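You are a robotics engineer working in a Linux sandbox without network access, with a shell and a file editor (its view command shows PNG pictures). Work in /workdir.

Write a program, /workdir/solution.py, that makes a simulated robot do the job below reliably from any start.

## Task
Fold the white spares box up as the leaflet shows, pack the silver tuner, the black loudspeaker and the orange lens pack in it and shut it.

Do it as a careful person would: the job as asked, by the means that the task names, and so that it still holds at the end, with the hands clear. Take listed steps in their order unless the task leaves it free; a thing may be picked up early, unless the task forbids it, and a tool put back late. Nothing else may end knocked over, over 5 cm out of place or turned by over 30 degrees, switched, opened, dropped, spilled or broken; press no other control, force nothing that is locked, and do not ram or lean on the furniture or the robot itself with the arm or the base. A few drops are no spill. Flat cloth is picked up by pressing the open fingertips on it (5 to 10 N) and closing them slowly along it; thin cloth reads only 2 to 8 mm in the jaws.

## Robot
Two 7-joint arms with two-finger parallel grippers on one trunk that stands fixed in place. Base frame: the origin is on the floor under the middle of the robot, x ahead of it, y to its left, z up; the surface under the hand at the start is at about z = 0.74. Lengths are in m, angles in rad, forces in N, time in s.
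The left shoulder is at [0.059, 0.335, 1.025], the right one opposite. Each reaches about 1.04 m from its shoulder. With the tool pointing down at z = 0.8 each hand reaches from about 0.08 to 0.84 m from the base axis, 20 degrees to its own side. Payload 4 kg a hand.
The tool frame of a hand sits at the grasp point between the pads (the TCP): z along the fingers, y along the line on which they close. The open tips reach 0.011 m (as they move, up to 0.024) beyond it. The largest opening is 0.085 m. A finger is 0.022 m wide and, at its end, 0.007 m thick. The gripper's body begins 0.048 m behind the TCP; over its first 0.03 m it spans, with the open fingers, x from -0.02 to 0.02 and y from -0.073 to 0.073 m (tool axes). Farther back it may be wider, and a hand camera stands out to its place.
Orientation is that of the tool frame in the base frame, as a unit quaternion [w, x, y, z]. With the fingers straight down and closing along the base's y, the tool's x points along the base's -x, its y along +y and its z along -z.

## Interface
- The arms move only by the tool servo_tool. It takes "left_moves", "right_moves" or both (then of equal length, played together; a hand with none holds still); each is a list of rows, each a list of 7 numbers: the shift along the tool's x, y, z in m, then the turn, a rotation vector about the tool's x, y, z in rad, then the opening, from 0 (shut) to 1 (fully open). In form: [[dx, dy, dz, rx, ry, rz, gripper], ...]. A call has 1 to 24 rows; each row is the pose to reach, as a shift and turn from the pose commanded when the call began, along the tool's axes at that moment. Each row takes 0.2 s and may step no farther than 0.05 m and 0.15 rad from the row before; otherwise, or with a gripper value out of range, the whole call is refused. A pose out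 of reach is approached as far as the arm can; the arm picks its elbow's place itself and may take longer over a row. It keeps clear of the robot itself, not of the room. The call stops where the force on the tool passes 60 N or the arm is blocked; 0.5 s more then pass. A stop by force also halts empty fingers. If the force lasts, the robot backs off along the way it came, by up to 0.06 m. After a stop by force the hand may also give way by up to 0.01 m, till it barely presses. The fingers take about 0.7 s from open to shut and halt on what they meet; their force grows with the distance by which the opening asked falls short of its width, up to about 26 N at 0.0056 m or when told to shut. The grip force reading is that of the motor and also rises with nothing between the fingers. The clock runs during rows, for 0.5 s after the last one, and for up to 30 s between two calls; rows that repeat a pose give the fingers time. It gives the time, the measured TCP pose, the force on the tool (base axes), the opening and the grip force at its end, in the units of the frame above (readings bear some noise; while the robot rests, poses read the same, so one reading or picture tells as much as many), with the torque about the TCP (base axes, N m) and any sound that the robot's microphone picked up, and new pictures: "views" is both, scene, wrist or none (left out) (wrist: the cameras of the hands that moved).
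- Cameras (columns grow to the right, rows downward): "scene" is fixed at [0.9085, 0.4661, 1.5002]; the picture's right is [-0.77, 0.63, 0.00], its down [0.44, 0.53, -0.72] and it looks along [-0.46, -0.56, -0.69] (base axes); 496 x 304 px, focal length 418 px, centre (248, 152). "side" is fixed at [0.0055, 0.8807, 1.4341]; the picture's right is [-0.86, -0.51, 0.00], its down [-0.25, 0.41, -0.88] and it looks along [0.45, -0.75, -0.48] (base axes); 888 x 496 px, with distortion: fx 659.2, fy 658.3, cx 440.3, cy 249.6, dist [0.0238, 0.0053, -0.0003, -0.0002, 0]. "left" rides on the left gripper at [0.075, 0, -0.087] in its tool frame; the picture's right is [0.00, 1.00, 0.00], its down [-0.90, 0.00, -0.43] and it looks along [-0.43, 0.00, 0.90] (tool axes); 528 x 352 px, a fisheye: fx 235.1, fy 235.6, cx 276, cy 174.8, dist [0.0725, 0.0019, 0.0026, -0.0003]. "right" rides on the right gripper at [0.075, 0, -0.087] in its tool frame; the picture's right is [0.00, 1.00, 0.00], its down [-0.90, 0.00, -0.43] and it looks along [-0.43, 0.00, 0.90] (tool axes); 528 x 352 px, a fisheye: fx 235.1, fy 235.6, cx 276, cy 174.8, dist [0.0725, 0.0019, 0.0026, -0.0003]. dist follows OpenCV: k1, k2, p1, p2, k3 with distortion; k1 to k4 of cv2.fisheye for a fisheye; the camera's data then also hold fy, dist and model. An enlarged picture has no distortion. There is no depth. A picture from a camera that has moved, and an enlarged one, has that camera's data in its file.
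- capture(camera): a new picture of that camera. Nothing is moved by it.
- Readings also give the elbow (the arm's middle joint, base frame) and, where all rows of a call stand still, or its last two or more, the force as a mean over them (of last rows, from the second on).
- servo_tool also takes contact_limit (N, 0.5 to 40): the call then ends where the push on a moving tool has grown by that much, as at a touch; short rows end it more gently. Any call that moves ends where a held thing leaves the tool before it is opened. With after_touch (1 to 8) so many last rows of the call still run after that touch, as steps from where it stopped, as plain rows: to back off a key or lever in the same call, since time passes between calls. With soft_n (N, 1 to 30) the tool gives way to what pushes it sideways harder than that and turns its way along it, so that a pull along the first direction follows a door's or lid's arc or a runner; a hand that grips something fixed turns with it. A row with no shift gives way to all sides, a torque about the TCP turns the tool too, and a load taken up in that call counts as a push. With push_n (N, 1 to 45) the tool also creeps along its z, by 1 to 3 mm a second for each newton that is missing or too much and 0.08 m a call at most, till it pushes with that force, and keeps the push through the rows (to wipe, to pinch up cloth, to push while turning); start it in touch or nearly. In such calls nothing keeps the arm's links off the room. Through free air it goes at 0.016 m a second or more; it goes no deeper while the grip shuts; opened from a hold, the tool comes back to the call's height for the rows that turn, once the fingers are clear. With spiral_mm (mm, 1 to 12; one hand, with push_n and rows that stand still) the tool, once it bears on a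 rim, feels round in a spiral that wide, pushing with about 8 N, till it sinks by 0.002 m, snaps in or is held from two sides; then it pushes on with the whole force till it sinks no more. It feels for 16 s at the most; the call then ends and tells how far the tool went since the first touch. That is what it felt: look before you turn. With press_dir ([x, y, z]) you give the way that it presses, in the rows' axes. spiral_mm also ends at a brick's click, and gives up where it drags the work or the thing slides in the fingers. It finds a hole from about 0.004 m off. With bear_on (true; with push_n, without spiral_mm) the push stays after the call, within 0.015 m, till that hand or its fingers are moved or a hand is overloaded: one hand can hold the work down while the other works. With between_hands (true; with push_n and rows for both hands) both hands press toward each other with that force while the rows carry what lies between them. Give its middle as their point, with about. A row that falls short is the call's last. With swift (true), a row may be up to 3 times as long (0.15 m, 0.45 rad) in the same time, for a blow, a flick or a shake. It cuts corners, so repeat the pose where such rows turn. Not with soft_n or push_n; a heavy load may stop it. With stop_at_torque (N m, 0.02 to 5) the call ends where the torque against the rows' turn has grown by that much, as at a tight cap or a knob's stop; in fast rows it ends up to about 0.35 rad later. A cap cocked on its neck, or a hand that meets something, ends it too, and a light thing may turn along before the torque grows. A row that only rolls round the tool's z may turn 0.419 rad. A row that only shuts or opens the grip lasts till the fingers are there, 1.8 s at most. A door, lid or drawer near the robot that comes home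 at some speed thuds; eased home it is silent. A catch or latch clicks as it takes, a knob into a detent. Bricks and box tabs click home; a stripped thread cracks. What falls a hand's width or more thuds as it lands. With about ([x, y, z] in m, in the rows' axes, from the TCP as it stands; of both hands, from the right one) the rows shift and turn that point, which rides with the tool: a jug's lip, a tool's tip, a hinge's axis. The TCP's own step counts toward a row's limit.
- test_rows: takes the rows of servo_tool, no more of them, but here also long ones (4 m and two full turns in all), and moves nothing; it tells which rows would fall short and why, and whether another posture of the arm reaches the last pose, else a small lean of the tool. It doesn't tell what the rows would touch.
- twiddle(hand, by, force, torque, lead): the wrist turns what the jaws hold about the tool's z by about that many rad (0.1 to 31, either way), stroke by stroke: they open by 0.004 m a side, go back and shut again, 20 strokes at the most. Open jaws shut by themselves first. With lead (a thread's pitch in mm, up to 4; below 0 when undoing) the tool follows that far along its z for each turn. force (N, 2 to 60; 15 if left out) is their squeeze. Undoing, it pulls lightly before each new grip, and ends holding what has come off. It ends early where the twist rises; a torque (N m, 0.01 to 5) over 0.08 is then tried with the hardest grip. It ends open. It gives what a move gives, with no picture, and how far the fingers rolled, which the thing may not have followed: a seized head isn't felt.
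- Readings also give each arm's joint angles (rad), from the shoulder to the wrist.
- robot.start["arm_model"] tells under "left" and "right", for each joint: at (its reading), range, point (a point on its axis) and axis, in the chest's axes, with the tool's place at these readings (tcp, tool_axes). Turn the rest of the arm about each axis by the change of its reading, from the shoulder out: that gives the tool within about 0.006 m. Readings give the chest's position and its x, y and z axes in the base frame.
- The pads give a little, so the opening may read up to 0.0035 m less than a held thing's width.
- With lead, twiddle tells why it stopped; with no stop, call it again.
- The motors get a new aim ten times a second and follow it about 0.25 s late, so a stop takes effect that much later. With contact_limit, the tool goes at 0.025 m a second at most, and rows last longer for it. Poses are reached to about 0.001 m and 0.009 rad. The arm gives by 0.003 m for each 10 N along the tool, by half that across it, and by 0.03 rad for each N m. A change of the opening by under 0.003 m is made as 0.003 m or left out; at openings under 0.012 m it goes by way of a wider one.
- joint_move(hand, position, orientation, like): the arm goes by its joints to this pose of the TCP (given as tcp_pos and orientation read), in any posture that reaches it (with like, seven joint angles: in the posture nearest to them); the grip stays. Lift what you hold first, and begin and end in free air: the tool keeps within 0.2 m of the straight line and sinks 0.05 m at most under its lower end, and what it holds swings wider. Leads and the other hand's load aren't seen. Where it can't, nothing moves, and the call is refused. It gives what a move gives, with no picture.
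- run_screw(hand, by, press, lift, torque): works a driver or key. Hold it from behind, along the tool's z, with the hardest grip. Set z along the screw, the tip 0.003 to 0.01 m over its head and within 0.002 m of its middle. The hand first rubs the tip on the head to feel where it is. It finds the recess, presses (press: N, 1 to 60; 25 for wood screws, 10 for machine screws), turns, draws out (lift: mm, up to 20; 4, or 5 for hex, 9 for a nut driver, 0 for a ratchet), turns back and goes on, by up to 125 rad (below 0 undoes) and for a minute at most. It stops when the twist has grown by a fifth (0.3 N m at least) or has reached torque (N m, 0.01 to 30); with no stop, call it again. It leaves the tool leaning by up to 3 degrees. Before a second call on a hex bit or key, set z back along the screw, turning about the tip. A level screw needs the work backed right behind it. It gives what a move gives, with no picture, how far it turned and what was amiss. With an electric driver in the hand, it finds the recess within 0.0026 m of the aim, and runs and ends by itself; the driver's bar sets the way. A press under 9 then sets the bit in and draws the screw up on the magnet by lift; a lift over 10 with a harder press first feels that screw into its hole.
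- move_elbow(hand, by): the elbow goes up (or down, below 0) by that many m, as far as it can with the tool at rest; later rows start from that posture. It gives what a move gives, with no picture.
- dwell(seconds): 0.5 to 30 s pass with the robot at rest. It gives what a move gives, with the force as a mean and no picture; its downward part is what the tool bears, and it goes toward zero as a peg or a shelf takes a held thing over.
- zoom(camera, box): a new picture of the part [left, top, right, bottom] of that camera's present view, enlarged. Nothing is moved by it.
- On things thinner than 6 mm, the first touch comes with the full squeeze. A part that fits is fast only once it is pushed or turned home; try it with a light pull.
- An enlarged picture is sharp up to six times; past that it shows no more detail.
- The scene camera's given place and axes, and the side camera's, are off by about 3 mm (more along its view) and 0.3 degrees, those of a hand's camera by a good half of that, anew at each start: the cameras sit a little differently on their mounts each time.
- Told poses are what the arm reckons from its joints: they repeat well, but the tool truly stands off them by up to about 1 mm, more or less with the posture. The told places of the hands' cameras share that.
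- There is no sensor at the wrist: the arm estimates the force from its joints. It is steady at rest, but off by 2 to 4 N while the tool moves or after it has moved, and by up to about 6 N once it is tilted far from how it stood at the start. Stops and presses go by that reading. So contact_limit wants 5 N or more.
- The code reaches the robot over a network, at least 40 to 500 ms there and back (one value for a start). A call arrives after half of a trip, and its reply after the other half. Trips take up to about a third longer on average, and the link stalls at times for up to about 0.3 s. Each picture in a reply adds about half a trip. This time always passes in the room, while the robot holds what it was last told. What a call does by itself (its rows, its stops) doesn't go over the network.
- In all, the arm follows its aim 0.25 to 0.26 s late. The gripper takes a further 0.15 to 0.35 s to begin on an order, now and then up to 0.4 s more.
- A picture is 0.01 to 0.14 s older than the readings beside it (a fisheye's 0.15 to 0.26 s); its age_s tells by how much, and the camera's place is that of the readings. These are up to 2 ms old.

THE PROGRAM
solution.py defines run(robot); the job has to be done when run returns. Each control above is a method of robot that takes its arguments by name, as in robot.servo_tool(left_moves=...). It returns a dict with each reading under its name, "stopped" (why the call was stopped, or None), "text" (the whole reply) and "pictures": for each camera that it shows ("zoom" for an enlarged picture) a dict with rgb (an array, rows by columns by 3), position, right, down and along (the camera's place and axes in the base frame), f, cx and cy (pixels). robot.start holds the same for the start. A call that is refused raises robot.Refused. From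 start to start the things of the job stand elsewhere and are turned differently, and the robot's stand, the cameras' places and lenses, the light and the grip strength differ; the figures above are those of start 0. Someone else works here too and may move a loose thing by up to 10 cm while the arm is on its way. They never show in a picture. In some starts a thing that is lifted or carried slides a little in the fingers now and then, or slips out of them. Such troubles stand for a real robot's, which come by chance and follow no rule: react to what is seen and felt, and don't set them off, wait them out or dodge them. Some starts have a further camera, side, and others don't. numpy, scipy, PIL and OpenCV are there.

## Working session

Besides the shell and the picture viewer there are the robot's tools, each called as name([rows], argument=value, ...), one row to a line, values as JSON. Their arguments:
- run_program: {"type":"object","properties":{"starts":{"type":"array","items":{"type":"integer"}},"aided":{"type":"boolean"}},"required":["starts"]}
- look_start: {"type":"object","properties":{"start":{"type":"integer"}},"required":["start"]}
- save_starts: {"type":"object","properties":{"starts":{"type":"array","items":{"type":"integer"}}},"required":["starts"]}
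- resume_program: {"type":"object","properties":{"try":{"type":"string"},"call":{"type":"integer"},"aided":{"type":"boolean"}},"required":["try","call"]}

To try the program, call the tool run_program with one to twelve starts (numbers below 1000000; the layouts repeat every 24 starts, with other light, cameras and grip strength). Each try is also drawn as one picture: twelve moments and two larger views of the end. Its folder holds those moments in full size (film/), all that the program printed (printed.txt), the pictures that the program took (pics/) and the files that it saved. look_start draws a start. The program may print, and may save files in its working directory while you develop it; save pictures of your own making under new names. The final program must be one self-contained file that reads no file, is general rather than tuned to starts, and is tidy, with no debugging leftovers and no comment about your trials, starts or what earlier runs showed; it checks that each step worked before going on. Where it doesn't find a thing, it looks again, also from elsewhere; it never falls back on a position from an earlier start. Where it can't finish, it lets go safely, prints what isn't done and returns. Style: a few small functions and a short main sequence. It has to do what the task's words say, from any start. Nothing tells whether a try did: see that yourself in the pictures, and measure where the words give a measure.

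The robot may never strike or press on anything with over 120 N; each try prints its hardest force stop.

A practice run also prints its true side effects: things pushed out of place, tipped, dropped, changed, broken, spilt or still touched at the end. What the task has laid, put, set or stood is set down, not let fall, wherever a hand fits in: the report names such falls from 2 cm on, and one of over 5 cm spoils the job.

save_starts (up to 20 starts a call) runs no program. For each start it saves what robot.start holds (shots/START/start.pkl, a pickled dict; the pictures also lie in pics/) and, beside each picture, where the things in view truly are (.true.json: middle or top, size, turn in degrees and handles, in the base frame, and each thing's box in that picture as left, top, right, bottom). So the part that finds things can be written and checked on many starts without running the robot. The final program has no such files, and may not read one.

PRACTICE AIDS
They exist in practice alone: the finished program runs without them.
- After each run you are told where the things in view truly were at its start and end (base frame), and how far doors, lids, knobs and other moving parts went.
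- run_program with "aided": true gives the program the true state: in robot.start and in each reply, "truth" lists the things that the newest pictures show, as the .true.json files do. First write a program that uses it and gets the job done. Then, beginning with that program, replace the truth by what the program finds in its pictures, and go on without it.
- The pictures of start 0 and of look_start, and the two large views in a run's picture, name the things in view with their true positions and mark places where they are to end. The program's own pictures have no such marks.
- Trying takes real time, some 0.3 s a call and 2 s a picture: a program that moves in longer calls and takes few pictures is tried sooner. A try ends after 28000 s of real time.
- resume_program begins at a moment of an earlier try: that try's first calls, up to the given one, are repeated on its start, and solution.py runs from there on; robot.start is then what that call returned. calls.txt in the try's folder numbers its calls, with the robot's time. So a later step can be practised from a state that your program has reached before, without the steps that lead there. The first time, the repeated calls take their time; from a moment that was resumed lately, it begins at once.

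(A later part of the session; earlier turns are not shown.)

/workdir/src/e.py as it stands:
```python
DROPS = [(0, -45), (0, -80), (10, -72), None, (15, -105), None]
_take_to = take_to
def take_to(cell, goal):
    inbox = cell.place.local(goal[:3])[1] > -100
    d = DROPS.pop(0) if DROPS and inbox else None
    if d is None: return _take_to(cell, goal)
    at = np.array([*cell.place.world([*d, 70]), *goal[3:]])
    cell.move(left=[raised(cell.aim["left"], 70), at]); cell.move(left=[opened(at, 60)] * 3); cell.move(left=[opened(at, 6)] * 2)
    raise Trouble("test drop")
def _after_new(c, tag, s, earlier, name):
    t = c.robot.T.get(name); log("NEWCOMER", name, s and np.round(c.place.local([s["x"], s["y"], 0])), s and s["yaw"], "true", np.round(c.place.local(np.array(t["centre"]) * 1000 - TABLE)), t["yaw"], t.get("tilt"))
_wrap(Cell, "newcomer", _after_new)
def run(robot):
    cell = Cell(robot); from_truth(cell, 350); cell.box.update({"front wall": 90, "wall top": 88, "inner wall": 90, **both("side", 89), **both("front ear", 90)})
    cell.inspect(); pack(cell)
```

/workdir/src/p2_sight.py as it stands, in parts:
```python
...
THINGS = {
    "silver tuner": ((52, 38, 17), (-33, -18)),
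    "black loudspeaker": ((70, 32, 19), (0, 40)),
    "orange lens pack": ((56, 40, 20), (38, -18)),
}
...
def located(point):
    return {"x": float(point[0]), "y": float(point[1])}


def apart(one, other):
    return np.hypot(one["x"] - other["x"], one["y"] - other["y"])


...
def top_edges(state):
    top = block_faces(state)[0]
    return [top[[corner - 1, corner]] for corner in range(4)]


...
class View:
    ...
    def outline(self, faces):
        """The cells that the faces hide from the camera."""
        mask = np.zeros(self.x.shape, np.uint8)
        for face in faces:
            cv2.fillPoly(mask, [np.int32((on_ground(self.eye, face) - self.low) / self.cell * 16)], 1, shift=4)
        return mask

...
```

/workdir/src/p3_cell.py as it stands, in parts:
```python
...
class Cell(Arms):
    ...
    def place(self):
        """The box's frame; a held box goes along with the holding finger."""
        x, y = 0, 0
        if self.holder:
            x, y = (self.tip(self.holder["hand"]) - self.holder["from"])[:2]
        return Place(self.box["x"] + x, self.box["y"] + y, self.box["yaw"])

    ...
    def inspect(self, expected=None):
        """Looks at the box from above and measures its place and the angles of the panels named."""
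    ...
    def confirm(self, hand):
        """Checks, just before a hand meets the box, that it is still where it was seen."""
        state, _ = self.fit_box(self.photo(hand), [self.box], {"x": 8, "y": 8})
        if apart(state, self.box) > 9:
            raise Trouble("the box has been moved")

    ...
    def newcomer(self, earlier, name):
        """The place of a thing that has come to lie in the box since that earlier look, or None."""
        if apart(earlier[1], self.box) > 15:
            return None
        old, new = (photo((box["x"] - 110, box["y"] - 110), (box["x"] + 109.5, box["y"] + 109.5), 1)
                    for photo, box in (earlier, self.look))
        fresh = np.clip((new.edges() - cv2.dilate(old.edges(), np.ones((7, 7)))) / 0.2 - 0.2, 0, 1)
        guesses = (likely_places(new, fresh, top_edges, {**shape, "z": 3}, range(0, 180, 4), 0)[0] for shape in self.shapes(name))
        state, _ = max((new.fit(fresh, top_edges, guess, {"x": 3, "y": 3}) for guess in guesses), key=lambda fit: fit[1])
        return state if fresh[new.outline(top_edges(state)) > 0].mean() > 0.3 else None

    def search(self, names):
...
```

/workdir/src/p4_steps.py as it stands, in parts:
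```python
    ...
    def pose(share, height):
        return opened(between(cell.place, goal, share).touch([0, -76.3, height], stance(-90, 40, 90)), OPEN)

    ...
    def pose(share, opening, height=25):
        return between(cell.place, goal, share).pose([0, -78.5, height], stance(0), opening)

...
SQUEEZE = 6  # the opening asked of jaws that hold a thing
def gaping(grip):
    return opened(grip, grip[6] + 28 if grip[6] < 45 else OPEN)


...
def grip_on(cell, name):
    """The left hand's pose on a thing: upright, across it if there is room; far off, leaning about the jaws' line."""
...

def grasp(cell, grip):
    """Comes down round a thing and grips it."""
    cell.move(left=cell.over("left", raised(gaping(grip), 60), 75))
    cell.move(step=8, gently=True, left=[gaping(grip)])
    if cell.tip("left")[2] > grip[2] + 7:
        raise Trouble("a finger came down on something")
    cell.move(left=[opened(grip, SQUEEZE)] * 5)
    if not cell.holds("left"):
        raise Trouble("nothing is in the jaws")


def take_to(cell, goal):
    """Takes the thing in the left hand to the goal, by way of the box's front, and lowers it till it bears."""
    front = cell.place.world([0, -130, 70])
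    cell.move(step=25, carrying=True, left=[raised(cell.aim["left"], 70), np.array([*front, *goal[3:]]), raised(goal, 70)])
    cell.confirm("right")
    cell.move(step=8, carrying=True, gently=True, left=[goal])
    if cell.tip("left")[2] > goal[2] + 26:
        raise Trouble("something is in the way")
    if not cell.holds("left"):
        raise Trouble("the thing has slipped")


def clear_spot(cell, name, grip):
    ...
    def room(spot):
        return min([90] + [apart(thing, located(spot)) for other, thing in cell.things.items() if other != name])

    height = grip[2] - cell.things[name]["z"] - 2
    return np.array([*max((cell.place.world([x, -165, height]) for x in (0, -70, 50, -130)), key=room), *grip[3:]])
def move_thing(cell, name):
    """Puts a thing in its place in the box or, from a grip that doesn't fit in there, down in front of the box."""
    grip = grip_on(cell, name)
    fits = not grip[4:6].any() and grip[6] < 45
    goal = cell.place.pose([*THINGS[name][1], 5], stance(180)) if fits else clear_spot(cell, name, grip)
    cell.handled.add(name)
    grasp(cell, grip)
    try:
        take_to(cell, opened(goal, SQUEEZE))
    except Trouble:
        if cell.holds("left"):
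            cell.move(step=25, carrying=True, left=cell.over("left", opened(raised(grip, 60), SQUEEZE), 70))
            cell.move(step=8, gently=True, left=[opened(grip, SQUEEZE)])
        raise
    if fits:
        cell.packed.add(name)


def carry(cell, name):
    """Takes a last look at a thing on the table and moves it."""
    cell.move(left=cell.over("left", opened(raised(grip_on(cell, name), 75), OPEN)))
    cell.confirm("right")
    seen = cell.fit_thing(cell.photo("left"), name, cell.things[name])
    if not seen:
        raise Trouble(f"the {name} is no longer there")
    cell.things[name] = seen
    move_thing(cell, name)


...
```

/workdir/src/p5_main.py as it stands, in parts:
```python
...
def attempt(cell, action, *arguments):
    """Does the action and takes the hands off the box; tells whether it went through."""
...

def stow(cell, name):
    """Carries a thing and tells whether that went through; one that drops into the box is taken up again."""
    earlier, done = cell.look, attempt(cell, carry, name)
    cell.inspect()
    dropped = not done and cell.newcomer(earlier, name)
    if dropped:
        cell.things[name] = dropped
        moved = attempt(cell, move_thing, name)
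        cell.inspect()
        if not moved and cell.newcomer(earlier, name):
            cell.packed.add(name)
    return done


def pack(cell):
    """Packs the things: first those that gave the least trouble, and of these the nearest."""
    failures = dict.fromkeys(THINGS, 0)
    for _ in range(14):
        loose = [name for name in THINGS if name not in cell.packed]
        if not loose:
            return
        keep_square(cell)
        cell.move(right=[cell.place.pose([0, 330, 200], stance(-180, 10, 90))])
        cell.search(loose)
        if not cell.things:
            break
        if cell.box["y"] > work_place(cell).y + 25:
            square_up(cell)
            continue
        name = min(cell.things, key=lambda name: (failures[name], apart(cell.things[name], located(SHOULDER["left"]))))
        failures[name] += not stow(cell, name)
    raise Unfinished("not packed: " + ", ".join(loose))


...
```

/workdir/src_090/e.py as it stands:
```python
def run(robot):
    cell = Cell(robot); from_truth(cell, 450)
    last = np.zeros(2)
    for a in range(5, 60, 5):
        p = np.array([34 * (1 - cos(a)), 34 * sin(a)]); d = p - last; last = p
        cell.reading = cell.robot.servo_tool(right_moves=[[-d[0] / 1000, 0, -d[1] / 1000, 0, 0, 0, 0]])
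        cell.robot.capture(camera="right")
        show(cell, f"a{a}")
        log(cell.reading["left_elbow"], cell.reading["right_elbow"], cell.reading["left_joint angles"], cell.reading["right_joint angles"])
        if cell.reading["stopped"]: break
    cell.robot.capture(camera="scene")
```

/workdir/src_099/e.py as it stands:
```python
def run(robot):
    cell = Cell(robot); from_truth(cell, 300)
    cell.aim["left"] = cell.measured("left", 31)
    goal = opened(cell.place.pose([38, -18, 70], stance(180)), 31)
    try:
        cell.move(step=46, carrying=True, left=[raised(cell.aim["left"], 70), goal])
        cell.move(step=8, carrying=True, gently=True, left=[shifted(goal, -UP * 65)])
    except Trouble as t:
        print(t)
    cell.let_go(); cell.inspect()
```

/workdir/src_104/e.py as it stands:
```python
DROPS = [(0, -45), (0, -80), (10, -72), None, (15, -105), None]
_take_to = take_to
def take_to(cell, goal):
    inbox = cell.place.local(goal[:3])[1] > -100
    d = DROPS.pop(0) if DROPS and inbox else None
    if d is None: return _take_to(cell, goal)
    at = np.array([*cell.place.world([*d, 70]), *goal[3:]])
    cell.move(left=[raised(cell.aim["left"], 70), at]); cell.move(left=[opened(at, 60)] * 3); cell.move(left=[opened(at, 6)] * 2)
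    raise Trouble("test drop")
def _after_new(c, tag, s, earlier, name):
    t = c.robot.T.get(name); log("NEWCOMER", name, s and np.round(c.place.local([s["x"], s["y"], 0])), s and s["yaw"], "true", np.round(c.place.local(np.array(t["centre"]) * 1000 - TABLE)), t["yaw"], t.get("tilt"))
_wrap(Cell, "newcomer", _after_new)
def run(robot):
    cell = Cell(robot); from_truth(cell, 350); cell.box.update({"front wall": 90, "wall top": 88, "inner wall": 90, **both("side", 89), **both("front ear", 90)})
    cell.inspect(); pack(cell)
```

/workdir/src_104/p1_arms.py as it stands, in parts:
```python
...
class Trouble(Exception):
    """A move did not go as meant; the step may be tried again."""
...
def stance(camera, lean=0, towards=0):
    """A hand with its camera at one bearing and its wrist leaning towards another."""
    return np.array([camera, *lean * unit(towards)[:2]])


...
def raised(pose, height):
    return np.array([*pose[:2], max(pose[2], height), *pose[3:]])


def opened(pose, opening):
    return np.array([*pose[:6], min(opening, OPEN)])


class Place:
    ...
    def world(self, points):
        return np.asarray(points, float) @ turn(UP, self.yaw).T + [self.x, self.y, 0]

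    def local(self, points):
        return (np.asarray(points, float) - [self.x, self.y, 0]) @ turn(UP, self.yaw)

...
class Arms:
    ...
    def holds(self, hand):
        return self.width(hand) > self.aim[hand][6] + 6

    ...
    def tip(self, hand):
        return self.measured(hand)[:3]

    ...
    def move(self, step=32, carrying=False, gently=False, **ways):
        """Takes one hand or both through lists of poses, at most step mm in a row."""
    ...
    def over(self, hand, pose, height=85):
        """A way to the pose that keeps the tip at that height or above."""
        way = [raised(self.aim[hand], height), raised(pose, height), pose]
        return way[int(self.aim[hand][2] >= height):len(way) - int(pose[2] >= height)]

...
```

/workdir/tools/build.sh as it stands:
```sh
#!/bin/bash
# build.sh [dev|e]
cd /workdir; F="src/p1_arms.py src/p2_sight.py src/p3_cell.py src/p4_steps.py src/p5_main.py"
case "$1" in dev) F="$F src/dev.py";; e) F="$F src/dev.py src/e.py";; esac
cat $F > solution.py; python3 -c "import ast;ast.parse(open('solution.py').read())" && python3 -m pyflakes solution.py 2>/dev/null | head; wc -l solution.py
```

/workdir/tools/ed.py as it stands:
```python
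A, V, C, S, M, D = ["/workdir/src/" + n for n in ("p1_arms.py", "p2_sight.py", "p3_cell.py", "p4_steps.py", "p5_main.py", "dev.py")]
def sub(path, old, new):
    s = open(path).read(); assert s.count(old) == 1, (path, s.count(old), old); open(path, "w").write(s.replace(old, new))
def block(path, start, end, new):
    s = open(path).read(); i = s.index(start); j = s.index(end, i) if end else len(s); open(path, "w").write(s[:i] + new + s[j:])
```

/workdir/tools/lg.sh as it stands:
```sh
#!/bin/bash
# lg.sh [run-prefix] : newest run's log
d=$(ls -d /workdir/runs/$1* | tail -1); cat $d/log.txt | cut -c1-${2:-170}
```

```bash
cd /workdir; python3 - <<'EOF'
import sys; sys.path.insert(0, "tools")
from ed import *
block(M, "def stow", "def pack", '''def stow(cell, name):
    """Carries a thing and tells whether that went through; one that drops into the box is taken up again."""
    earlier, done = cell.look, attempt(cell, carry, name)
    for tries_left in (3, 2, 1, 0):
        cell.inspect()
        dropped = name not in cell.packed and cell.newcomer(earlier, name)
        if not dropped:
            break
        cell.things[name] = dropped
        if tries_left:
            attempt(cell, move_thing, name)
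        else:
            cell.packed.add(name)
    return done


''')
sub(C, '''        return state if fresh[new.outline(top_edges(state)) > 0].mean() > 0.3 else None
''', '''        inside = max(abs(self.place.local([state["x"], state["y"], 0]))) < 80
        return state if inside and fresh[new.outline(top_edges(state)) > 0].mean() > 0.3 else None
''')
EOF
sed -i 's/^DROPS = .*/DROPS = [(0, -55), None, (10, -72), None, (30, -70), None]/; s/cell.inspect(); pack(cell)/cell.inspect(); pack(cell); close(cell)/' src/e.py; sed -i 's/    cell.inspect(); pack/    cell.end = -760; cell.inspect(); pack/' src/e.py; sh tools/build.sh e
```

```text
1320 solution.py
```

resume_program(try="100_start28", call=180, aided=true)

```text
start 28: the program ran to its end; ended at 704 s after 120 calls; force stops 0; side effects: silver tuner was let fall 4 cm into its place; picture: runs/106_start28/film.png
truly, at the start (base frame, m): white spares box middle [0.526, -0.114, 0.741], turned 152.0 degrees; silver tuner middle [0.684, 0.224, 0.748], turned -95.0 degrees; white spares box inside top [0.525, -0.116, 0.743], turned 152.0 degrees; black loudspeaker middle [0.485, 0.15, 0.749], turned -88.0 degrees; orange lens pack middle [0.567, 0.155, 0.75], turned -45.0 degrees; white spares box back wall middle [0.475, -0.208, 0.741], turned to -0.0 degrees (shut 90.0, open 0.0); white spares box left side middle [0.624, -0.167, 0.741], turned to 0.0 degrees (shut 90.0, open 0.0); white spares box left back ear middle [0.573, -0.26, 0.741], turned to 0.0 degrees (shut 90.0, open 0.0); white spares box right side middle [0.428, -0.062, 0.741], turned to 0.0 degrees (shut 90.0, open 0.0); white spares box front wall middle [0.576, -0.021, 0.741], turned to -0.0 degrees (shut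 90.0, open 0.0); white spares box right back ear middle [0.378, -0.155, 0.741], turned to 0.0 degrees (shut 90.0, open 0.0); white spares box wall top middle [0.59, 0.004, 0.741], turned to -0.0 degrees (shut 90.0, open 0.0); white spares box left front ear middle [0.675, -0.072, 0.741], turned to -0.0 degrees (shut 90.0, open 0.0); black panel frame middle [0.466, 0.415, 0.744], turned -90.0 degrees; white spares box lid middle [0.428, -0.297, 0.741], turned to 0.0 degrees (shut 90.0, open 0.0); white spares box right front ear middle [0.479, 0.033, 0.741], turned to -0.0 degrees (shut 90.0, open 0.0)
truly, at the end (base frame, m): white spares box middle [0.504, -0.001, 0.741], turned 180.0 degrees; silver tuner middle [0.494, 0.048, 0.761], turned 180.0 degrees; white spares box inside top [0.504, -0.003, 0.743], turned 180.0 degrees; black loudspeaker middle [0.502, -0.039, 0.752], turned 0.0 degrees; orange lens pack middle [0.466, 0.013, 0.753], turned -3.0 degrees; white spares box right back ear middle [0.444, -0.079, 0.766], turned to 89.4 degrees (shut 90.0, open 0.0); white spares box back wall middle [0.503, -0.084, 0.766], turned to 87.6 degrees (shut 90.0, open 0.0); black panel frame middle [0.466, 0.415, 0.744], turned -90.0 degrees; white spares box wall top middle [0.504, 0.077, 0.79], turned to 92.5 degrees (shut 90.0, open 0.0); white spares box lid middle [0.504, -0.008, 0.788], turned to 94.3 degrees (shut 90.0, open 0.0); white spares box left back ear middle [0.562, -0.08, 0.766], turned to 89.4 degrees (shut 90.0, open 0.0); white spares box front wall middle [0.504, 0.081, 0.766], turned to 89.4 degrees (shut 90.0, open 0.0); white spares box inner wall middle [0.504, 0.074, 0.766], turned to 86.7 degrees (shut 90.0, open 0.0); white spares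 box right lid wing middle [0.425, -0.005, 0.769], turned to 100.1 degrees (shut 90.0, open 0.0); small diffuser middle [0.646, 0.405, 0.761], turned -90.0 degrees; white spares box lid flap middle [0.504, 0.069, 0.765], turned to 85.4 degrees (shut 90.0, open 0.0)
truly, parts that move: white spares box back wall turns from 90 (shut) to 0 (open) degrees: -0 at the start, -0 to 90.5 on the way, 87.6 at the end; white spares box left side turns from 90 (shut) to 0 (open) degrees: 0 at the start, 0 to 89.9 on the way, 89.9 at the end; white spares box left back ear turns from 90 (shut) to 0 (open) degrees: 0 at the start, 0 to 90.1 on the way, 89.4 at the end; white spares box right side turns from 90 (shut) to 0 (open) degrees: 0 at the start, 0 to 89.9 on the way, 89.9 at the end; white spares box front wall turns from 90 (shut) to 0 (open) degrees: -0 at the start, -0 to 90.6 on the way, 89.4 at the end; white spares box right back ear turns from 90 (shut) to 0 (open) degrees: 0 at the start, 0 to 90.1 on the way, 89.4 at the end; white spares box wall top turns from 90 (shut) to 0 (open) degrees: -0 at the start, -0 to 92.9 on the way, 92.5 at the end; white spares box left front ear turns from 90 (shut) to 0 (open) degrees: -0 at the start, -0 to 89.6 on the way, 89.6 at the end
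carry: test drop
carry: test drop
move_thing: a finger came down on something
move_thing: a finger came down on something
move_thing: a finger came down on something
```

```bash
cd /workdir; sh tools/lg.sh 106 150 | sed -E 's/R\[[^ ]* ?//' | grep -E "NEWCOMER|grasp|take_to|inspect.*err|EXC" | head -50; ls runs/106_start28/*.pkl | sed 's#runs/[^/]*/##g' | tr '\n' ' '
```

```text
[5] FIT inspect:549 q0.67 at 503.1,-14.3,179.9 err 0.0,3.0,0.0 
[14] 435s grasp:976: L[17,-165,60]F[-1,1,1]w60 box[0,3,1]y0t0 FFE=90 
[15] 438s grasp:977: L[18,-166,4]F[2,-2,0]w60 box[0,3,1]y0t0 
[16] 440s grasp:980: L[17,-166,4]F[1,-1,-1]w32g26 box[0,3,1]y0t0 
[17] 444s take_to:1313: L[0,-55,70]F[0,-1,-2]w32g26 box[0,3,1]y0t0 
[18] 445s take_to:1313: L[0,-55,70]F[0,-1,-1]w60 box[0,3,1]y0t0 
[19] 447s take_to:1313: L[0,-55,70]F[-1,0,-3]w6 box[0,3,1]y0t0 
[22] FIT inspect:549 q0.67 at 503.4,-14.5,180.1 err 0.2,2.8,0.1 
NEWCOMER black loudspeaker [ -0. -56.   0.] 0 true [  0. -54.  12.] -1.0 0
[23] 458s grasp:976: L[1,-55,60]F[0,0,-1]w85 box[0,2,1]y-0t0 
[24] 461s grasp:977: L[1,-56,7]F[1,1,1]w85 box[0,2,1]y-0t0 
[25] 463s grasp:980: L[0,-55,8]F[-1,-2,2]w70g26 box[0,2,1]y-0t0 
[26] 466s take_to:988: L[51,-165,70]F[0,0,-2]w70g26 box[0,2,1]y-0t0 
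[28] 470s take_to:990: L[50,-164,5]F[1,-1,5]w70g26 box[0,2,1]y-0t0 
[32] FIT inspect:549 q0.67 at 502.9,-13.8,179.9 err -0.5,2.9,0.3 
NEWCOMER black loudspeaker None None true [  50. -162.    9.] 0.0 0
[40] 497s grasp:976: L[-64,-171,60]F[-1,0,0]w68 box[0,3,1]y0t0 
[41] 500s grasp:977: L[-65,-171,3]F[1,-2,1]w68 box[0,3,1]y0t0 
[42] 502s grasp:980: L[-65,-172,4]F[1,-1,0]w40g26 box[0,3,1]y0t0 
[43] 506s take_to:988: L[39,-18,70]F[0,0,0]w40g26 box[0,3,1]y0t0 
[45] 511s take_to:990: L[38,-18,7]F[2,-1,4]w40g25 box[0,3,1]y0t0 
[49] FIT inspect:549 q0.68 at 502.9,-14.3,179.9 err -0.5,2.4,0.3 
[57] 538s grasp:976: L[-181,-240,59]F[0,0,-1]w66 box[0,3,1]y0t0 
[58] 541s grasp:977: L[-181,-240,4]F[1,0,1]w66 box[0,3,1]y0t0 
[59] 543s grasp:980: L[-181,-240,4]F[2,-1,0]w38g26 box[0,3,1]y0t0 
[60] 547s take_to:1313: L[11,-72,70]F[0,0,0]w38g26 box[0,3,1]y0t0 
[61] 549s take_to:1313: L[10,-71,70]F[1,1,0]w60 box[0,3,1]y0t0 
[62] 550s take_to:1313: L[11,-72,70]F[0,0,-2]w5 box[0,3,1]y0t0 
[65] FIT inspect:549 q0.68 at 502.9,-13.8,179.9 err -0.5,2.9,0.3 
NEWCOMER silver tuner [  4. -36.   0.] 176 true [ 10. -47.  23.] 178.0 130
[67] 567s grasp:976: L[5,-36,60]F[-1,0,2]w85 box[0,3,1]y0t0 
[68] 570s grasp:977: L[4,-36,24]F[2,-1,3]w85 box[0,3,1]y0t0 
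[72] FIT inspect:549 q0.69 at 503.1,-14.0,179.8 err -0.2,2.6,0.2 
NEWCOMER silver tuner [  8. -74.   0.] 0 true [ 10. -47.  23.] 178.0 131
[73] 586s grasp:976: L[8,-74,60]F[0,-1,-1]w67 box[0,3,1]y0t0 
[74] 589s grasp:977: L[8,-74,23]F[2,0,3]w67 box[0,-8,1]y-1t0 
[77] FIT inspect:549 q0.67 at 502.1,-3.5,179.8 err -1.0,2.9,0.4 
NEWCOMER silver tuner [  3. -32.   0.] 0 true [  8. -49.  21.] 179.0 147
[78] 600s grasp:976: L[2,-32,60]F[1,0,0]w85 box[-1,2,1]y-1t0 
[79] 603s grasp:977: L[3,-32,23]F[0,0,0]w85 box[-1,2,1]y-1t0 
[82] FIT inspect:549 q0.70 at 502.6,-3.5,179.8 err -0.5,2.9,0.4 
NEWCOMER silver tuner [  4. -32.   0.] 0 true [  9. -49.  21.] 179.0 147
[90] 628s grasp:976: L[49,-153,60]F[0,-2,-1]w60 box[0,2,1]y-1t0 
[91] 631s grasp:977: L[50,-153,4]F[0,-1,0]w60 box[0,2,1]y-1t0 
[92] 633s grasp:980: L[49,-153,4]F[1,-1,0]w32g26 box[0,2,1]y-1t0 
[93] 636s take_to:988: L[0,40,70]F[0,-1,-2]w32g25 box[0,2,1]y-1t0 
[95] 640s take_to:990: L[-1,40,7]F[1,-1,4]w32g26 box[0,2,1]y-1t0 
[99] FIT inspect:549 q0.68 at 502.6,-4.0,179.8 err -0.5,2.7,0.4 
[120] FIT inspect:549 q0.69 at 503.9,2.5,179.8 err 0.2,3.5,0.2 BW 86(88) L 92(94) F 88(85) 
photo005.pkl photo009.pkl photo012.pkl photo013.pkl photo022.pkl photo027.pkl photo032.pkl photo036.pkl photo038.pkl photo039.pkl photo044.pkl photo049.pkl photo053.pkl photo055.pkl photo056.pkl photo065.pkl photo072.pkl photo077.pkl photo082.pkl photo086.pkl photo088.pkl photo089.pkl photo094.pkl photo099.pkl photo105.pkl photo120.pkl 
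```

```bash
cd /workdir; python3 - <<'EOF'
import sys; sys.path.insert(0, "tools")
from ed import *
block(S, "def grasp", "def take_to", '''def grasp(cell, grip):
    """Comes down round a thing, as far as its neighbours allow, and grips it; gives the pose of the grip."""
    cell.move(left=cell.over("left", raised(gaping(grip), 60), 75))
    cell.move(step=8, gently=True, left=[gaping(grip)])
    height = cell.tip("left")[2]
    if height > 27:
        raise Trouble("a finger came down on something")
    if height > grip[2] + 7:
        grip = raised(grip, height + 2)
        cell.move(left=[gaping(grip)])
    cell.move(left=[opened(grip, SQUEEZE)] * 5)
    if not cell.holds("left"):
        raise Trouble("nothing is in the jaws")
    return grip


''')
sub(S, '''    cell.handled.add(name)
    grasp(cell, grip)
''', '''    cell.handled.add(name)
    grip = grasp(cell, grip)
''')
sub(S, "if cell.tip(\"left\")[2] > goal[2] + 26:", "if cell.tip(\"left\")[2] > 36:")
EOF
sh tools/build.sh e
```

```text
1325 solution.py
```

resume_program(try="100_start28", call=180, aided=true)

```text
start 28: the program crashed; ended at 602 s after 83 calls; force stops 0; side effects: none; picture: runs/107_start28/film.png
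truly, at the start (base frame, m): white spares box middle [0.526, -0.114, 0.741], turned 152.0 degrees; silver tuner middle [0.684, 0.224, 0.748], turned -95.0 degrees; white spares box inside top [0.525, -0.116, 0.743], turned 152.0 degrees; black loudspeaker middle [0.485, 0.15, 0.749], turned -88.0 degrees; orange lens pack middle [0.567, 0.155, 0.75], turned -45.0 degrees; white spares box back wall middle [0.475, -0.208, 0.741], turned to -0.0 degrees (shut 90.0, open 0.0); white spares box left side middle [0.624, -0.167, 0.741], turned to 0.0 degrees (shut 90.0, open 0.0); white spares box left back ear middle [0.573, -0.26, 0.741], turned to 0.0 degrees (shut 90.0, open 0.0); white spares box right side middle [0.428, -0.062, 0.741], turned to 0.0 degrees (shut 90.0, open 0.0); white spares box front wall middle [0.576, -0.021, 0.741], turned to -0.0 degrees (shut 90.0, open 0.0); white spares box right back ear middle [0.378, -0.155, 0.741], turned to 0.0 degrees (shut 90.0, open 0.0); white spares box wall top middle [0.59, 0.004, 0.741], turned to -0.0 degrees (shut 90.0, open 0.0); white spares box left front ear middle [0.675, -0.072, 0.741], turned to -0.0 degrees (shut 90.0, open 0.0); black panel frame middle [0.466, 0.415, 0.744], turned -90.0 degrees; white spares box lid middle [0.428, -0.297, 0.741], turned to 0.0 degrees (shut 90.0, open 0.0); white spares box right front ear middle [0.479, 0.033, 0.741], turned to -0.0 degrees (shut 90.0, open 0.0)
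truly, at the end (base frame, m): white spares box middle [0.517, 0.097, 0.741], turned 180.0 degrees; silver tuner middle [0.494, 0.038, 0.762], turned 172.0 degrees; white spares box inside top [0.517, 0.095, 0.743], turned 180.0 degrees; black loudspeaker middle [0.466, 0.201, 0.749], turned 0.0 degrees; orange lens pack middle [0.477, 0.113, 0.753], turned -3.0 degrees; black panel frame middle [0.466, 0.415, 0.744], turned -90.0 degrees; white spares box right back ear middle [0.458, 0.016, 0.765], turned to 82.8 degrees (shut 90.0, open 0.0); small diffuser middle [0.646, 0.405, 0.761], turned -90.0 degrees; white spares box right side middle [0.431, 0.097, 0.766], turned to 91.1 degrees (shut 90.0, open 0.0); white spares box right lid wing middle [0.437, -0.108, 0.782], turned to 100.1 degrees (shut 90.0, open 0.0); white spares box back wall middle [0.517, -0.009, 0.746], turned to 10.7 degrees (shut 90.0, open 0.0); white spares box left back ear middle [0.576, 0.018, 0.766], turned to 88.8 degrees (shut 90.0, open 0.0); white spares box wall top middle [0.518, 0.175, 0.791], turned to 90.4 degrees (shut 90.0, open 0.0); white spares box lid middle [0.516, -0.109, 0.763], turned to -1.6 degrees (shut 90.0, open 0.0); white spares box inner wall middle [0.518, 0.172, 0.766], turned to 88.8 degrees (shut 90.0, open 0.0); white spares box front wall middle [0.518, 0.179, 0.766], turned to 89.4 degrees (shut 90.0, open 0.0)
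truly, parts that move: white spares box back wall turns from 90 (shut) to 0 (open) degrees: -0 at the start, -0 to 24.4 on the way, 10.7 at the end; white spares box left side turns from 90 (shut) to 0 (open) degrees: 0 at the start, 0 to 89.9 on the way, 89.9 at the end; white spares box left back ear turns from 90 (shut) to 0 (open) degrees: 0 at the start, 0 to 89 on the way, 88.8 at the end; white spares box right side turns from 90 (shut) to 0 (open) degrees: 0 at the start, 0 to 91.1 on the way, 91.1 at the end; white spares box front wall turns from 90 (shut) to 0 (open) degrees: -0 at the start, -0 to 89.4 on the way, 89.4 at the end; white spares box right back ear turns from 90 (shut) to 0 (open) degrees: 0 at the start, 0 to 86.6 on the way, 82.8 at the end; white spares box wall top turns from 90 (shut) to 0 (open) degrees: -0 at the start, -0 to 90.4 on the way, 90.4 at the end; white spares box left front ear turns from 90 (shut) to 0 (open) degrees: -0 at the start, -0 to 89.6 on the way, 89.6 at the end
carry: test drop
carry: test drop
move_thing: the box has been moved
Traceback (most recent call last):
  File "solution.py", line 1325, in run
    cell.end = -760; cell.inspect(); pack(cell); close(cell)
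                                     ~~~~^^^^^^
  File "solution.py", line 1175, in pack
    failures[name] += not stow(cell, name)
                          ~~~~^^^^^^^^^^^^
  File "solution.py", line 1147, in stow
    cell.inspect()
    ~~~~~~~~~~~~^^
  File "solution.py", line 556, in inspect
    raise Unfinished("the box cannot be made out")
<run_path>.Unfinished: the box cannot be made out
```

```bash
cd /workdir; sh tools/lg.sh 107 170 | sed -E 's/R\[[^ ]* ?//' | tail -32
```

```text
[53] THING black loudspeaker guess 454,158 at 454,155,0 err 0.2,2.9,0
[54] 537s carry:1031: L[-186,-247,74]F[1,1,1]w85 box[0,2,1]y0t0 
[55] FIT confirm:560 q0.58 at 502.4,-13.5,179.9 err -0.9,3.7,-0.2 
[56] THING silver tuner guess 690,233 at 684,227,84 err -0.1,2.8,-1
[57] 540s grasp:976: L[-181,-241,60]F[0,0,-2]w66 box[0,2,1]y0t0 
[58] 543s grasp:977: L[-180,-241,4]F[2,0,0]w66 box[0,2,1]y0t0 
[59] 545s grasp:984: L[-180,-240,4]F[1,0,-1]w38g26 box[0,2,1]y0t0 
[60] 549s take_to:1318: L[10,-71,70]F[0,-3,0]w38g26 box[0,2,1]y0t0 
[61] 550s take_to:1318: L[11,-72,70]F[0,-1,0]w60 box[0,2,1]y0t0 
[62] 552s take_to:1318: L[10,-71,70]F[1,1,-1]w5 box[0,2,1]y0t0 
[63] 554s let_go:673: L[11,-71,90]F[0,-1,-2]w5 box[0,2,1]y0t0 
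[64] 560s inspect:545: L[0,-270,150]F[2,-2,0]w0 box[0,2,1]y0t0 
[65] FIT inspect:549 q0.69 at 503.4,-14.5,179.9 err 0.2,2.8,0.0 
NEWCOMER silver tuner [  5. -34.   0.] 176 true [ 11. -47.  22.] 178.0 136
[67] 569s grasp:976: L[5,-34,60]F[1,0,1]w85 box[0,2,1]y0t0 
   > stopped in row 7 (left hand): the force on the tool changed by as much as was asked; the commanded pose now lies on the row's line, as far along as the tool got
[68] 572s grasp:977: L[6,-34,23]F[0,-1,1]w85 box[0,2,1]y0t0 
[69] 573s grasp:983: L[5,-34,25]F[0,0,-1]w85 box[0,2,1]y0t0 
[70] 576s grasp:984: L[6,-34,25]F[1,-2,-1]w52g26 box[0,2,1]y0t0 
[71] 579s take_to:993: L[-70,-165,70]F[0,0,0]w52g26 box[-18,-116,1]y0t0 L=-2 
[72] FIT confirm:560 q0.68 at 521.4,100.0,179.9 err -1.0,-0.6,0.3 
[73] 582s move_thing:1022: L[5,-34,59]F[1,0,0]w52g25 box[-18,-116,1]y0t0 
   > stopped in row 5 (left hand): the force on the tool changed by as much as was asked; the commanded pose now lies on the row's line, as far along as the tool got
[74] 584s move_thing:1023: L[5,-34,44]F[1,0,1]w52g26 box[-16,-113,2]y0t0 BW=10 NBE=83 NFE=90 
[75] 586s let_go:672: L[5,-33,47]F[1,-1,5]w62 box[-13,-112,2]y0t0 
[76] 588s let_go:673: L[5,-33,90]F[0,1,-2]w61 box[-13,-112,1]y0t0 
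[78] 596s inspect:545: L[0,-270,150]F[2,0,-2]w0 box[-13,-112,1]y0t0 
[79] FIT inspect:549 q0.35 at 518.1,93.5,179.9 err 0.8,-3.2,0.3 
[80] 599s inspect:545: L[0,-271,150]F[3,0,0]w0 box[-4,20,1]y0t0 
[81] FIT inspect:549 q0.27 at 518.1,119.2,180.1 err 0.8,22.6,0.4 
[82] 601s inspect:545: L[0,-270,149]F[2,-2,0]w0 box[-4,17,1]y0t0 
[83] FIT inspect:549 q0.29 at 517.5,119.9,179.9 err 0.2,23.3,0.2 
```

View /workdir/runs/107_start28/film.png

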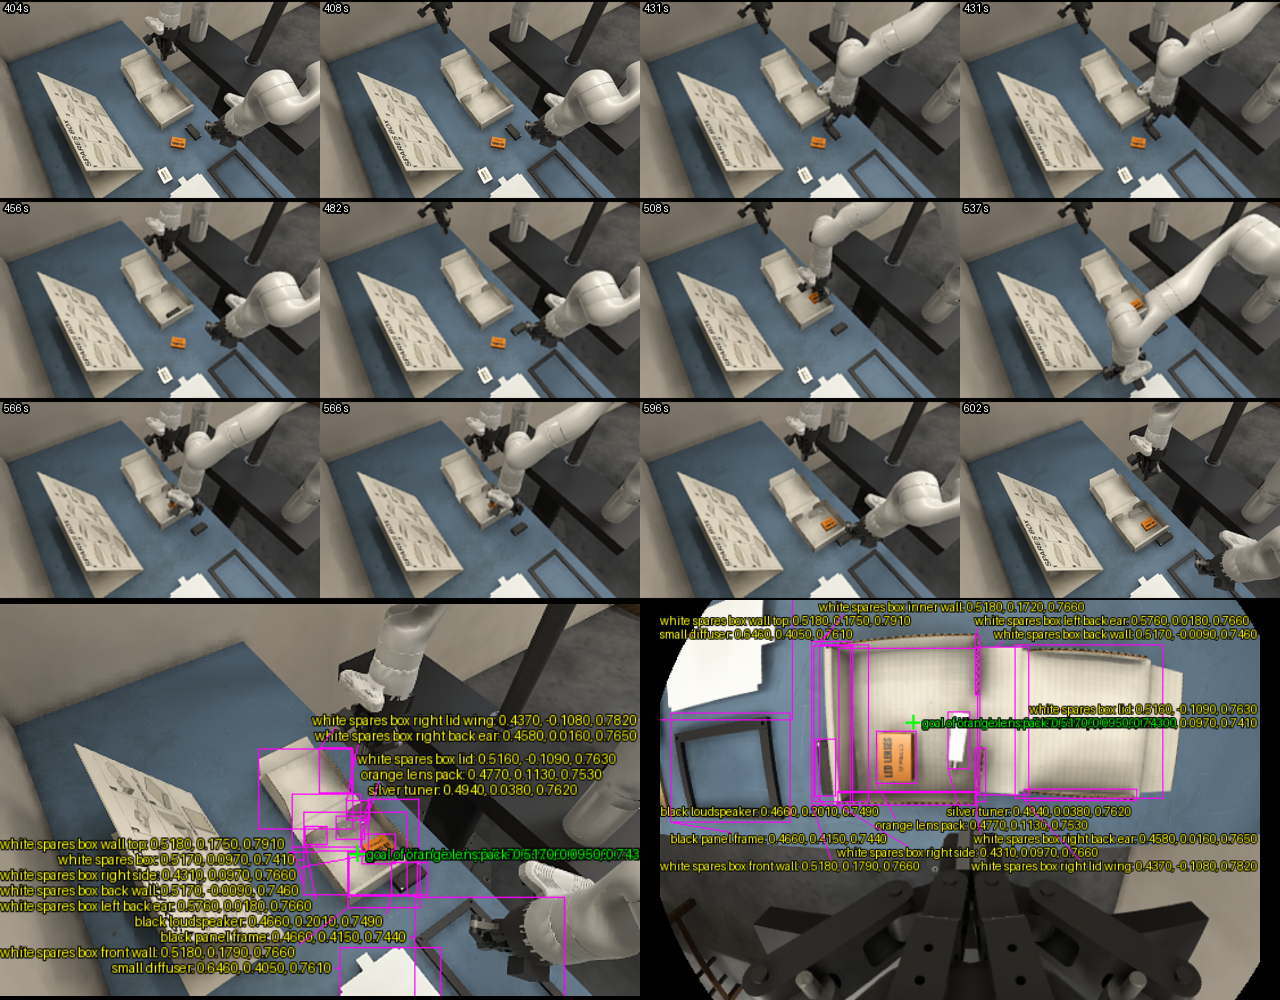

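```bash
cd /workdir; python3 - <<'EOF'
import sys; sys.path.insert(0, "tools")
from ed import *
block(S, "def take_to", "def carry", '''def take_to(cell, goal, height):
    """Carries the thing in the left hand by way of the box's front to the goal, and lowers it till it bears."""
    front = np.array([*cell.place.world([0, -130, height]), *goal[3:]])
    cell.move(step=25, carrying=True, left=[raised(cell.aim["left"], height), front, raised(goal, height)])
    cell.confirm("right")
    cell.move(step=8, carrying=True, gently=True, left=[goal])
    if cell.tip("left")[2] > height - 39:
        raise Trouble("something is in the way")
    if not cell.holds("left"):
        raise Trouble("the thing has slipped")


def clear_spot(cell, name, grip):
    """The pose that sets a thing down in front of the box, away from the others."""
    def room(spot):
        return min(90, *(apart(thing, located(spot)) for thing in others), 90)

    others = [thing for other, thing in cell.things.items() if other != name]
    height = grip[2] - cell.things[name]["z"] - 2
    return np.array([*max((cell.place.world([x, -165, height]) for x in (0, -70, 50, -130)), key=room), *grip[3:]])


def move_thing(cell, name):
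    """Puts a thing in its place in the box or, from a grip that doesn't fit in there, down in front of the box."""
    grip = grip_on(cell, name)
    fits = not grip[4:6].any() and grip[6] < 45
    goal = cell.place.pose([*THINGS[name][1], 5], stance(180)) if fits else clear_spot(cell, name, grip)
    cell.handled.add(name)
    grip = opened(grasp(cell, grip), SQUEEZE)
    height = grip[2] + 66
    try:
        take_to(cell, opened(goal, SQUEEZE), height)
    except Trouble:
        if cell.holds("left"):
            cell.move(step=25, carrying=True, left=cell.over("left", raised(grip, height), height))
            cell.move(step=8, gently=True, left=[grip])
        raise
    if fits:
        cell.packed.add(name)


''')
sub(S, '''        return min(90, *(apart(thing, located(spot)) for thing in others), 90)

    others = [thing for other, thing in cell.things.items() if other != name]
''', '''        return min([90] + [apart(thing, located(spot)) for other, thing in cell.things.items() if other != name])

''')
EOF
sed -i 's/def take_to(cell, goal):/def take_to(cell, goal, height):/; s/_take_to(cell, goal)/_take_to(cell, goal, height)/' src/e.py; sh tools/build.sh e
```

```text
1326 solution.py
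```

resume_program(try="100_start28", call=180, aided=true)

```text
start 28: the program crashed; ended at 721 s after 128 calls; force stops 0; side effects: none; picture: runs/108_start28/film.png
truly, at the start (base frame, m): white spares box middle [0.526, -0.114, 0.741], turned 152.0 degrees; silver tuner middle [0.684, 0.224, 0.748], turned -95.0 degrees; white spares box inside top [0.525, -0.116, 0.743], turned 152.0 degrees; black loudspeaker middle [0.485, 0.15, 0.749], turned -88.0 degrees; orange lens pack middle [0.567, 0.155, 0.75], turned -45.0 degrees; white spares box back wall middle [0.475, -0.208, 0.741], turned to -0.0 degrees (shut 90.0, open 0.0); white spares box left side middle [0.624, -0.167, 0.741], turned to 0.0 degrees (shut 90.0, open 0.0); white spares box left back ear middle [0.573, -0.26, 0.741], turned to 0.0 degrees (shut 90.0, open 0.0); white spares box right side middle [0.428, -0.062, 0.741], turned to 0.0 degrees (shut 90.0, open 0.0); white spares box front wall middle [0.576, -0.021, 0.741], turned to -0.0 degrees (shut 90.0, open 0.0); white spares box right back ear middle [0.378, -0.155, 0.741], turned to 0.0 degrees (shut 90.0, open 0.0); white spares box wall top middle [0.59, 0.004, 0.741], turned to -0.0 degrees (shut 90.0, open 0.0); white spares box left front ear middle [0.675, -0.072, 0.741], turned to -0.0 degrees (shut 90.0, open 0.0); black panel frame middle [0.466, 0.415, 0.744], turned -90.0 degrees; white spares box lid middle [0.428, -0.297, 0.741], turned to 0.0 degrees (shut 90.0, open 0.0); white spares box right front ear middle [0.479, 0.033, 0.741], turned to -0.0 degrees (shut 90.0, open 0.0)
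truly, at the end (base frame, m): white spares box middle [0.503, -0.015, 0.741], turned 180.0 degrees; silver tuner middle [0.505, 0.165, 0.748], turned 176.0 degrees; white spares box inside top [0.503, -0.017, 0.743], turned 180.0 degrees; black loudspeaker middle [0.501, -0.054, 0.752], turned 0.0 degrees; orange lens pack middle [0.472, 0.001, 0.753], turned -5.0 degrees; white spares box right side middle [0.416, -0.015, 0.766], turned to 89.9 degrees (shut 90.0, open 0.0); white spares box wall top middle [0.503, 0.063, 0.791], turned to 90.4 degrees (shut 90.0, open 0.0); white spares box front wall middle [0.503, 0.066, 0.766], turned to 89.4 degrees (shut 90.0, open 0.0); white spares box right back ear middle [0.444, -0.095, 0.766], turned to 86.5 degrees (shut 90.0, open 0.0); white spares box left side middle [0.59, -0.016, 0.766], turned to 89.9 degrees (shut 90.0, open 0.0); white spares box back wall middle [0.503, -0.119, 0.752], turned to 24.7 degrees (shut 90.0, open 0.0); white spares box left back ear middle [0.562, -0.094, 0.766], turned to 88.9 degrees (shut 90.0, open 0.0); white spares box right lid wing middle [0.424, -0.207, 0.811], turned to 100.2 degrees (shut 90.0, open 0.0); white spares box lid middle [0.502, -0.212, 0.793], turned to -1.1 degrees (shut 90.0, open 0.0); white spares box left lid wing middle [0.581, -0.207, 0.811], turned to 100.9 degrees (shut 90.0, open 0.0); white spares box lid flap middle [0.502, -0.287, 0.843], turned to 51.7 degrees (shut 90.0, open 0.0)
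truly, parts that move: white spares box back wall turns from 90 (shut) to 0 (open) degrees: -0 at the start, -0 to 24.7 on the way, 24.7 at the end; white spares box left side turns from 90 (shut) to 0 (open) degrees: 0 at the start, 0 to 89.9 on the way, 89.9 at the end; white spares box left back ear turns from 90 (shut) to 0 (open) degrees: 0 at the start, 0 to 89 on the way, 88.9 at the end; white spares box right side turns from 90 (shut) to 0 (open) degrees: 0 at the start, 0 to 89.9 on the way, 89.9 at the end; white spares box front wall turns from 90 (shut) to 0 (open) degrees: -0 at the start, -0 to 89.4 on the way, 89.4 at the end; white spares box right back ear turns from 90 (shut) to 0 (open) degrees: 0 at the start, 0 to 86.6 on the way, 86.5 at the end; white spares box wall top turns from 90 (shut) to 0 (open) degrees: -0 at the start, -0 to 90.4 on the way, 90.4 at the end; white spares box left front ear turns from 90 (shut) to 0 (open) degrees: -0 at the start, -0 to 89.6 on the way, 89.6 at the end
carry: test drop
carry: test drop
carry: test drop
move_thing: nothing is in the jaws
Traceback (most recent call last):
  File "solution.py", line 1326, in run
    cell.end = -760; cell.inspect(); pack(cell); close(cell)
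                                     ~~~~^^^^^^
  File "solution.py", line 1176, in pack
    failures[name] += not stow(cell, name)
                          ~~~~^^^^^^^^^^^^
  File "solution.py", line 1154, in stow
    attempt(cell, move_thing, name)
    ~~~~~~~^^^^^^^^^^^^^^^^^^^^^^^^
  File "solution.py", line 1078, in attempt
    cell.let_go()
    ~~~~~~~~~~~^^
  File "solution.py", line 673, in let_go
    self.move(**{hand: [raised(self.measured(hand), self.tip(hand)[2] + 6), raised(self.measured(hand), 90)] for hand in HANDS})
    ~~~~~~~~~^^^^^^^^^^^^^^^^^^^^^^^^^^^^^^^^^^^^^^^^^^^^^^^^^^^^^^^^^^^^^^^^^^^^^^^^^^^^^^^^^^^^^^^^^^^^^^^^^^^^^^^^^^^^^^^^^^^
  File "solution.py", line 1258, in f
    try: r = old(self, *a, **k)
             ~~~^^^^^^^^^^^^^^^
  File "solution.py", line 219, in move
    raise Trouble(stopped or "a pose is out of reach")
<run_path>.Trouble: a pose is out of reach
```

```bash
cd /workdir; sh tools/lg.sh 108 190 | sed -E 's/ ELBOW[-0-9]+//' | tail -42 | grep -v "stopped in row . (left hand): the force on the tool changed"; tail -3 runs/108_start28/calls.txt
```

```text
[89] 620s take_to:993: L[1,39,69]F[1,-1,0]w32g26 R[0,330,200]F[0,1,0]w0 box[0,2,1]y0t0 
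[90] FIT confirm:560 q0.65 at 501.9,-14.5,179.8 err -0.9,1.3,-0.2 
[91] 625s take_to:995: L[0,40,7]F[0,-2,6]w32g26 R[1,330,200]F[0,1,0]w0 box[0,2,1]y0t0 
[92] 626s let_go:672: L[0,40,5]F[0,-2,-1]w41 R[1,330,200]F[0,0,0]w0 box[0,2,1]y0t0 
[93] 628s let_go:673: L[1,40,90]F[1,1,-1]w41 R[1,330,201]F[-1,0,0]w0 box[0,2,1]y0t0 
[94] 634s inspect:545: L[0,-271,150]F[2,1,0]w0 R[43,90,201]F[-1,2,1]w0 box[0,2,1]y0t0 
[95] FIT inspect:549 q0.69 at 503.6,-13.0,179.8 err 0.7,3.0,-0.2 
[96] 637s pack:1168: L[0,-270,150]F[2,1,1]w0 R[0,331,200]F[0,0,2]w0 box[1,3,1]y0t0 
[98] 645s search:630: L[-36,-123,260]F[3,-1,-1]w0 R[0,330,200]F[-1,1,-1]w0 box[1,3,1]y0t0 
[99] THING silver tuner guess 582,169 at 576,166,-3 err 6.9,1.6,0
[100] 650s carry:1032: L[-72,-179,74]F[0,0,0]w85 R[0,330,200]F[0,0,0]w0 box[1,3,1]y0t0 
[101] FIT confirm:560 q0.61 at 502.6,-12.5,179.8 err -0.1,3.4,-0.1 
[102] THING silver tuner guess 576,166 at 571,166,-3 err 1.7,1.6,0
[103] 653s grasp:976: L[-67,-179,60]F[1,1,0]w66 R[0,330,200]F[0,0,0]w0 box[1,3,1]y0t0 
[104] 656s grasp:977: L[-66,-179,4]F[0,1,-1]w66 R[0,330,200]F[0,0,0]w0 box[1,3,1]y0t0 
[105] 658s grasp:984: L[-66,-179,4]F[1,1,0]w38g26 R[0,330,200]F[0,0,0]w0 box[1,3,1]y0t0 
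[106] 660s take_to:1319: L[30,-70,70]F[0,-1,-1]w38g26 R[0,330,200]F[-1,0,0]w0 box[1,3,1]y0t0 
[107] 662s take_to:1319: L[30,-70,70]F[0,0,-2]w60 R[0,330,200]F[-1,0,0]w0 box[1,3,1]y0t0 
[108] 664s take_to:1319: L[30,-70,70]F[0,-1,-2]w6 R[0,330,200]F[-1,0,0]w0 box[1,3,1]y0t0 
[109] 665s let_go:673: L[30,-71,90]F[1,1,-1]w6 R[0,330,201]F[-2,1,-1]w0 box[1,3,1]y0t0 
[110] 670s inspect:545: L[-1,-271,150]F[2,-1,1]w0 R[44,90,200]F[0,2,1]w0 box[1,3,1]y0t0 
[111] FIT inspect:549 q0.68 at 502.9,-13.5,179.8 err -0.0,2.5,-0.2 
NEWCOMER silver tuner [ 25. -37.   0.] 176 true [ 31. -48.  23.] 178.0 49
[113] 680s grasp:976: L[26,-38,60]F[2,2,0]w85 R[44,90,200]F[1,1,1]w0 box[0,2,1]y0t0 
[114] 683s grasp:977: L[25,-37,11]F[0,-1,8]w85 R[44,90,201]F[1,1,1]w0 box[0,2,1]y0t0 
[115] 685s grasp:984: L[26,-38,7]F[0,0,-1]w64g26 R[44,90,201]F[1,1,1]w0 box[0,2,1]y0t0 
[116] 688s take_to:993: L[0,-165,73]F[-1,0,-1]w64g26 R[44,90,201]F[1,1,1]w0 box[0,2,1]y0t0 
[117] FIT confirm:560 q0.67 at 502.9,-13.0,179.8 err 0.1,2.8,-0.2 
[118] 693s take_to:995: L[0,-166,4]F[2,-1,3]w64g25 R[44,90,201]F[1,1,1]w0 box[0,2,1]y0t0 
[119] 695s let_go:672: L[0,-166,4]F[1,-2,0]w73 R[44,90,201]F[1,1,1]w0 box[0,2,1]y0t0 
[120] 697s let_go:673: L[0,-165,90]F[1,-2,-1]w73 R[44,90,200]F[0,1,0]w0 box[0,2,1]y0t0 
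[122] 705s inspect:545: L[0,-270,150]F[1,-1,0]w0 R[44,90,200]F[0,0,1]w0 box[0,2,1]y0t0 
[123] FIT inspect:549 q0.68 at 502.6,-13.0,179.8 err -0.3,2.7,-0.3 
NEWCOMER silver tuner [ 27. -10.   0.] 172 true [  -2. -178.    8.] 176.0 0
[124] 712s grasp:976: L[28,-10,60]F[2,-1,0]w66 R[43,90,200]F[-1,1,0]w0 box[0,3,1]y0t0 
[125] 716s grasp:977: L[28,-10,21]F[1,-1,2]w67 R[43,90,200]F[-1,1,0]w0 box[0,3,1]y0t0 
[126] 718s grasp:983: L[27,-11,23]F[0,0,-1]w66 R[43,90,200]F[0,1,1]w0 box[0,3,1]y0t0 
[127] 720s grasp:984: L[27,-11,23]F[1,-1,0]w7 R[43,90,200]F[0,1,1]w0 box[0,2,1]y0t0 
   > left hand out of reach, approached as far as the arm can: row 1 (row 1: the arm would meet the other arm; short by 0.004 m and 0.017 rad)
[128] 721s let_go:673 EXC a pose is out of reach: L[27,-11,24]F[1,-1,0]w7 R[43,90,206]F[1,2,0]w0 box[0,2,1]y0t0 
306 717.8 s servo_tool
307 719.7 s servo_tool
308 720.8 s servo_tool
```

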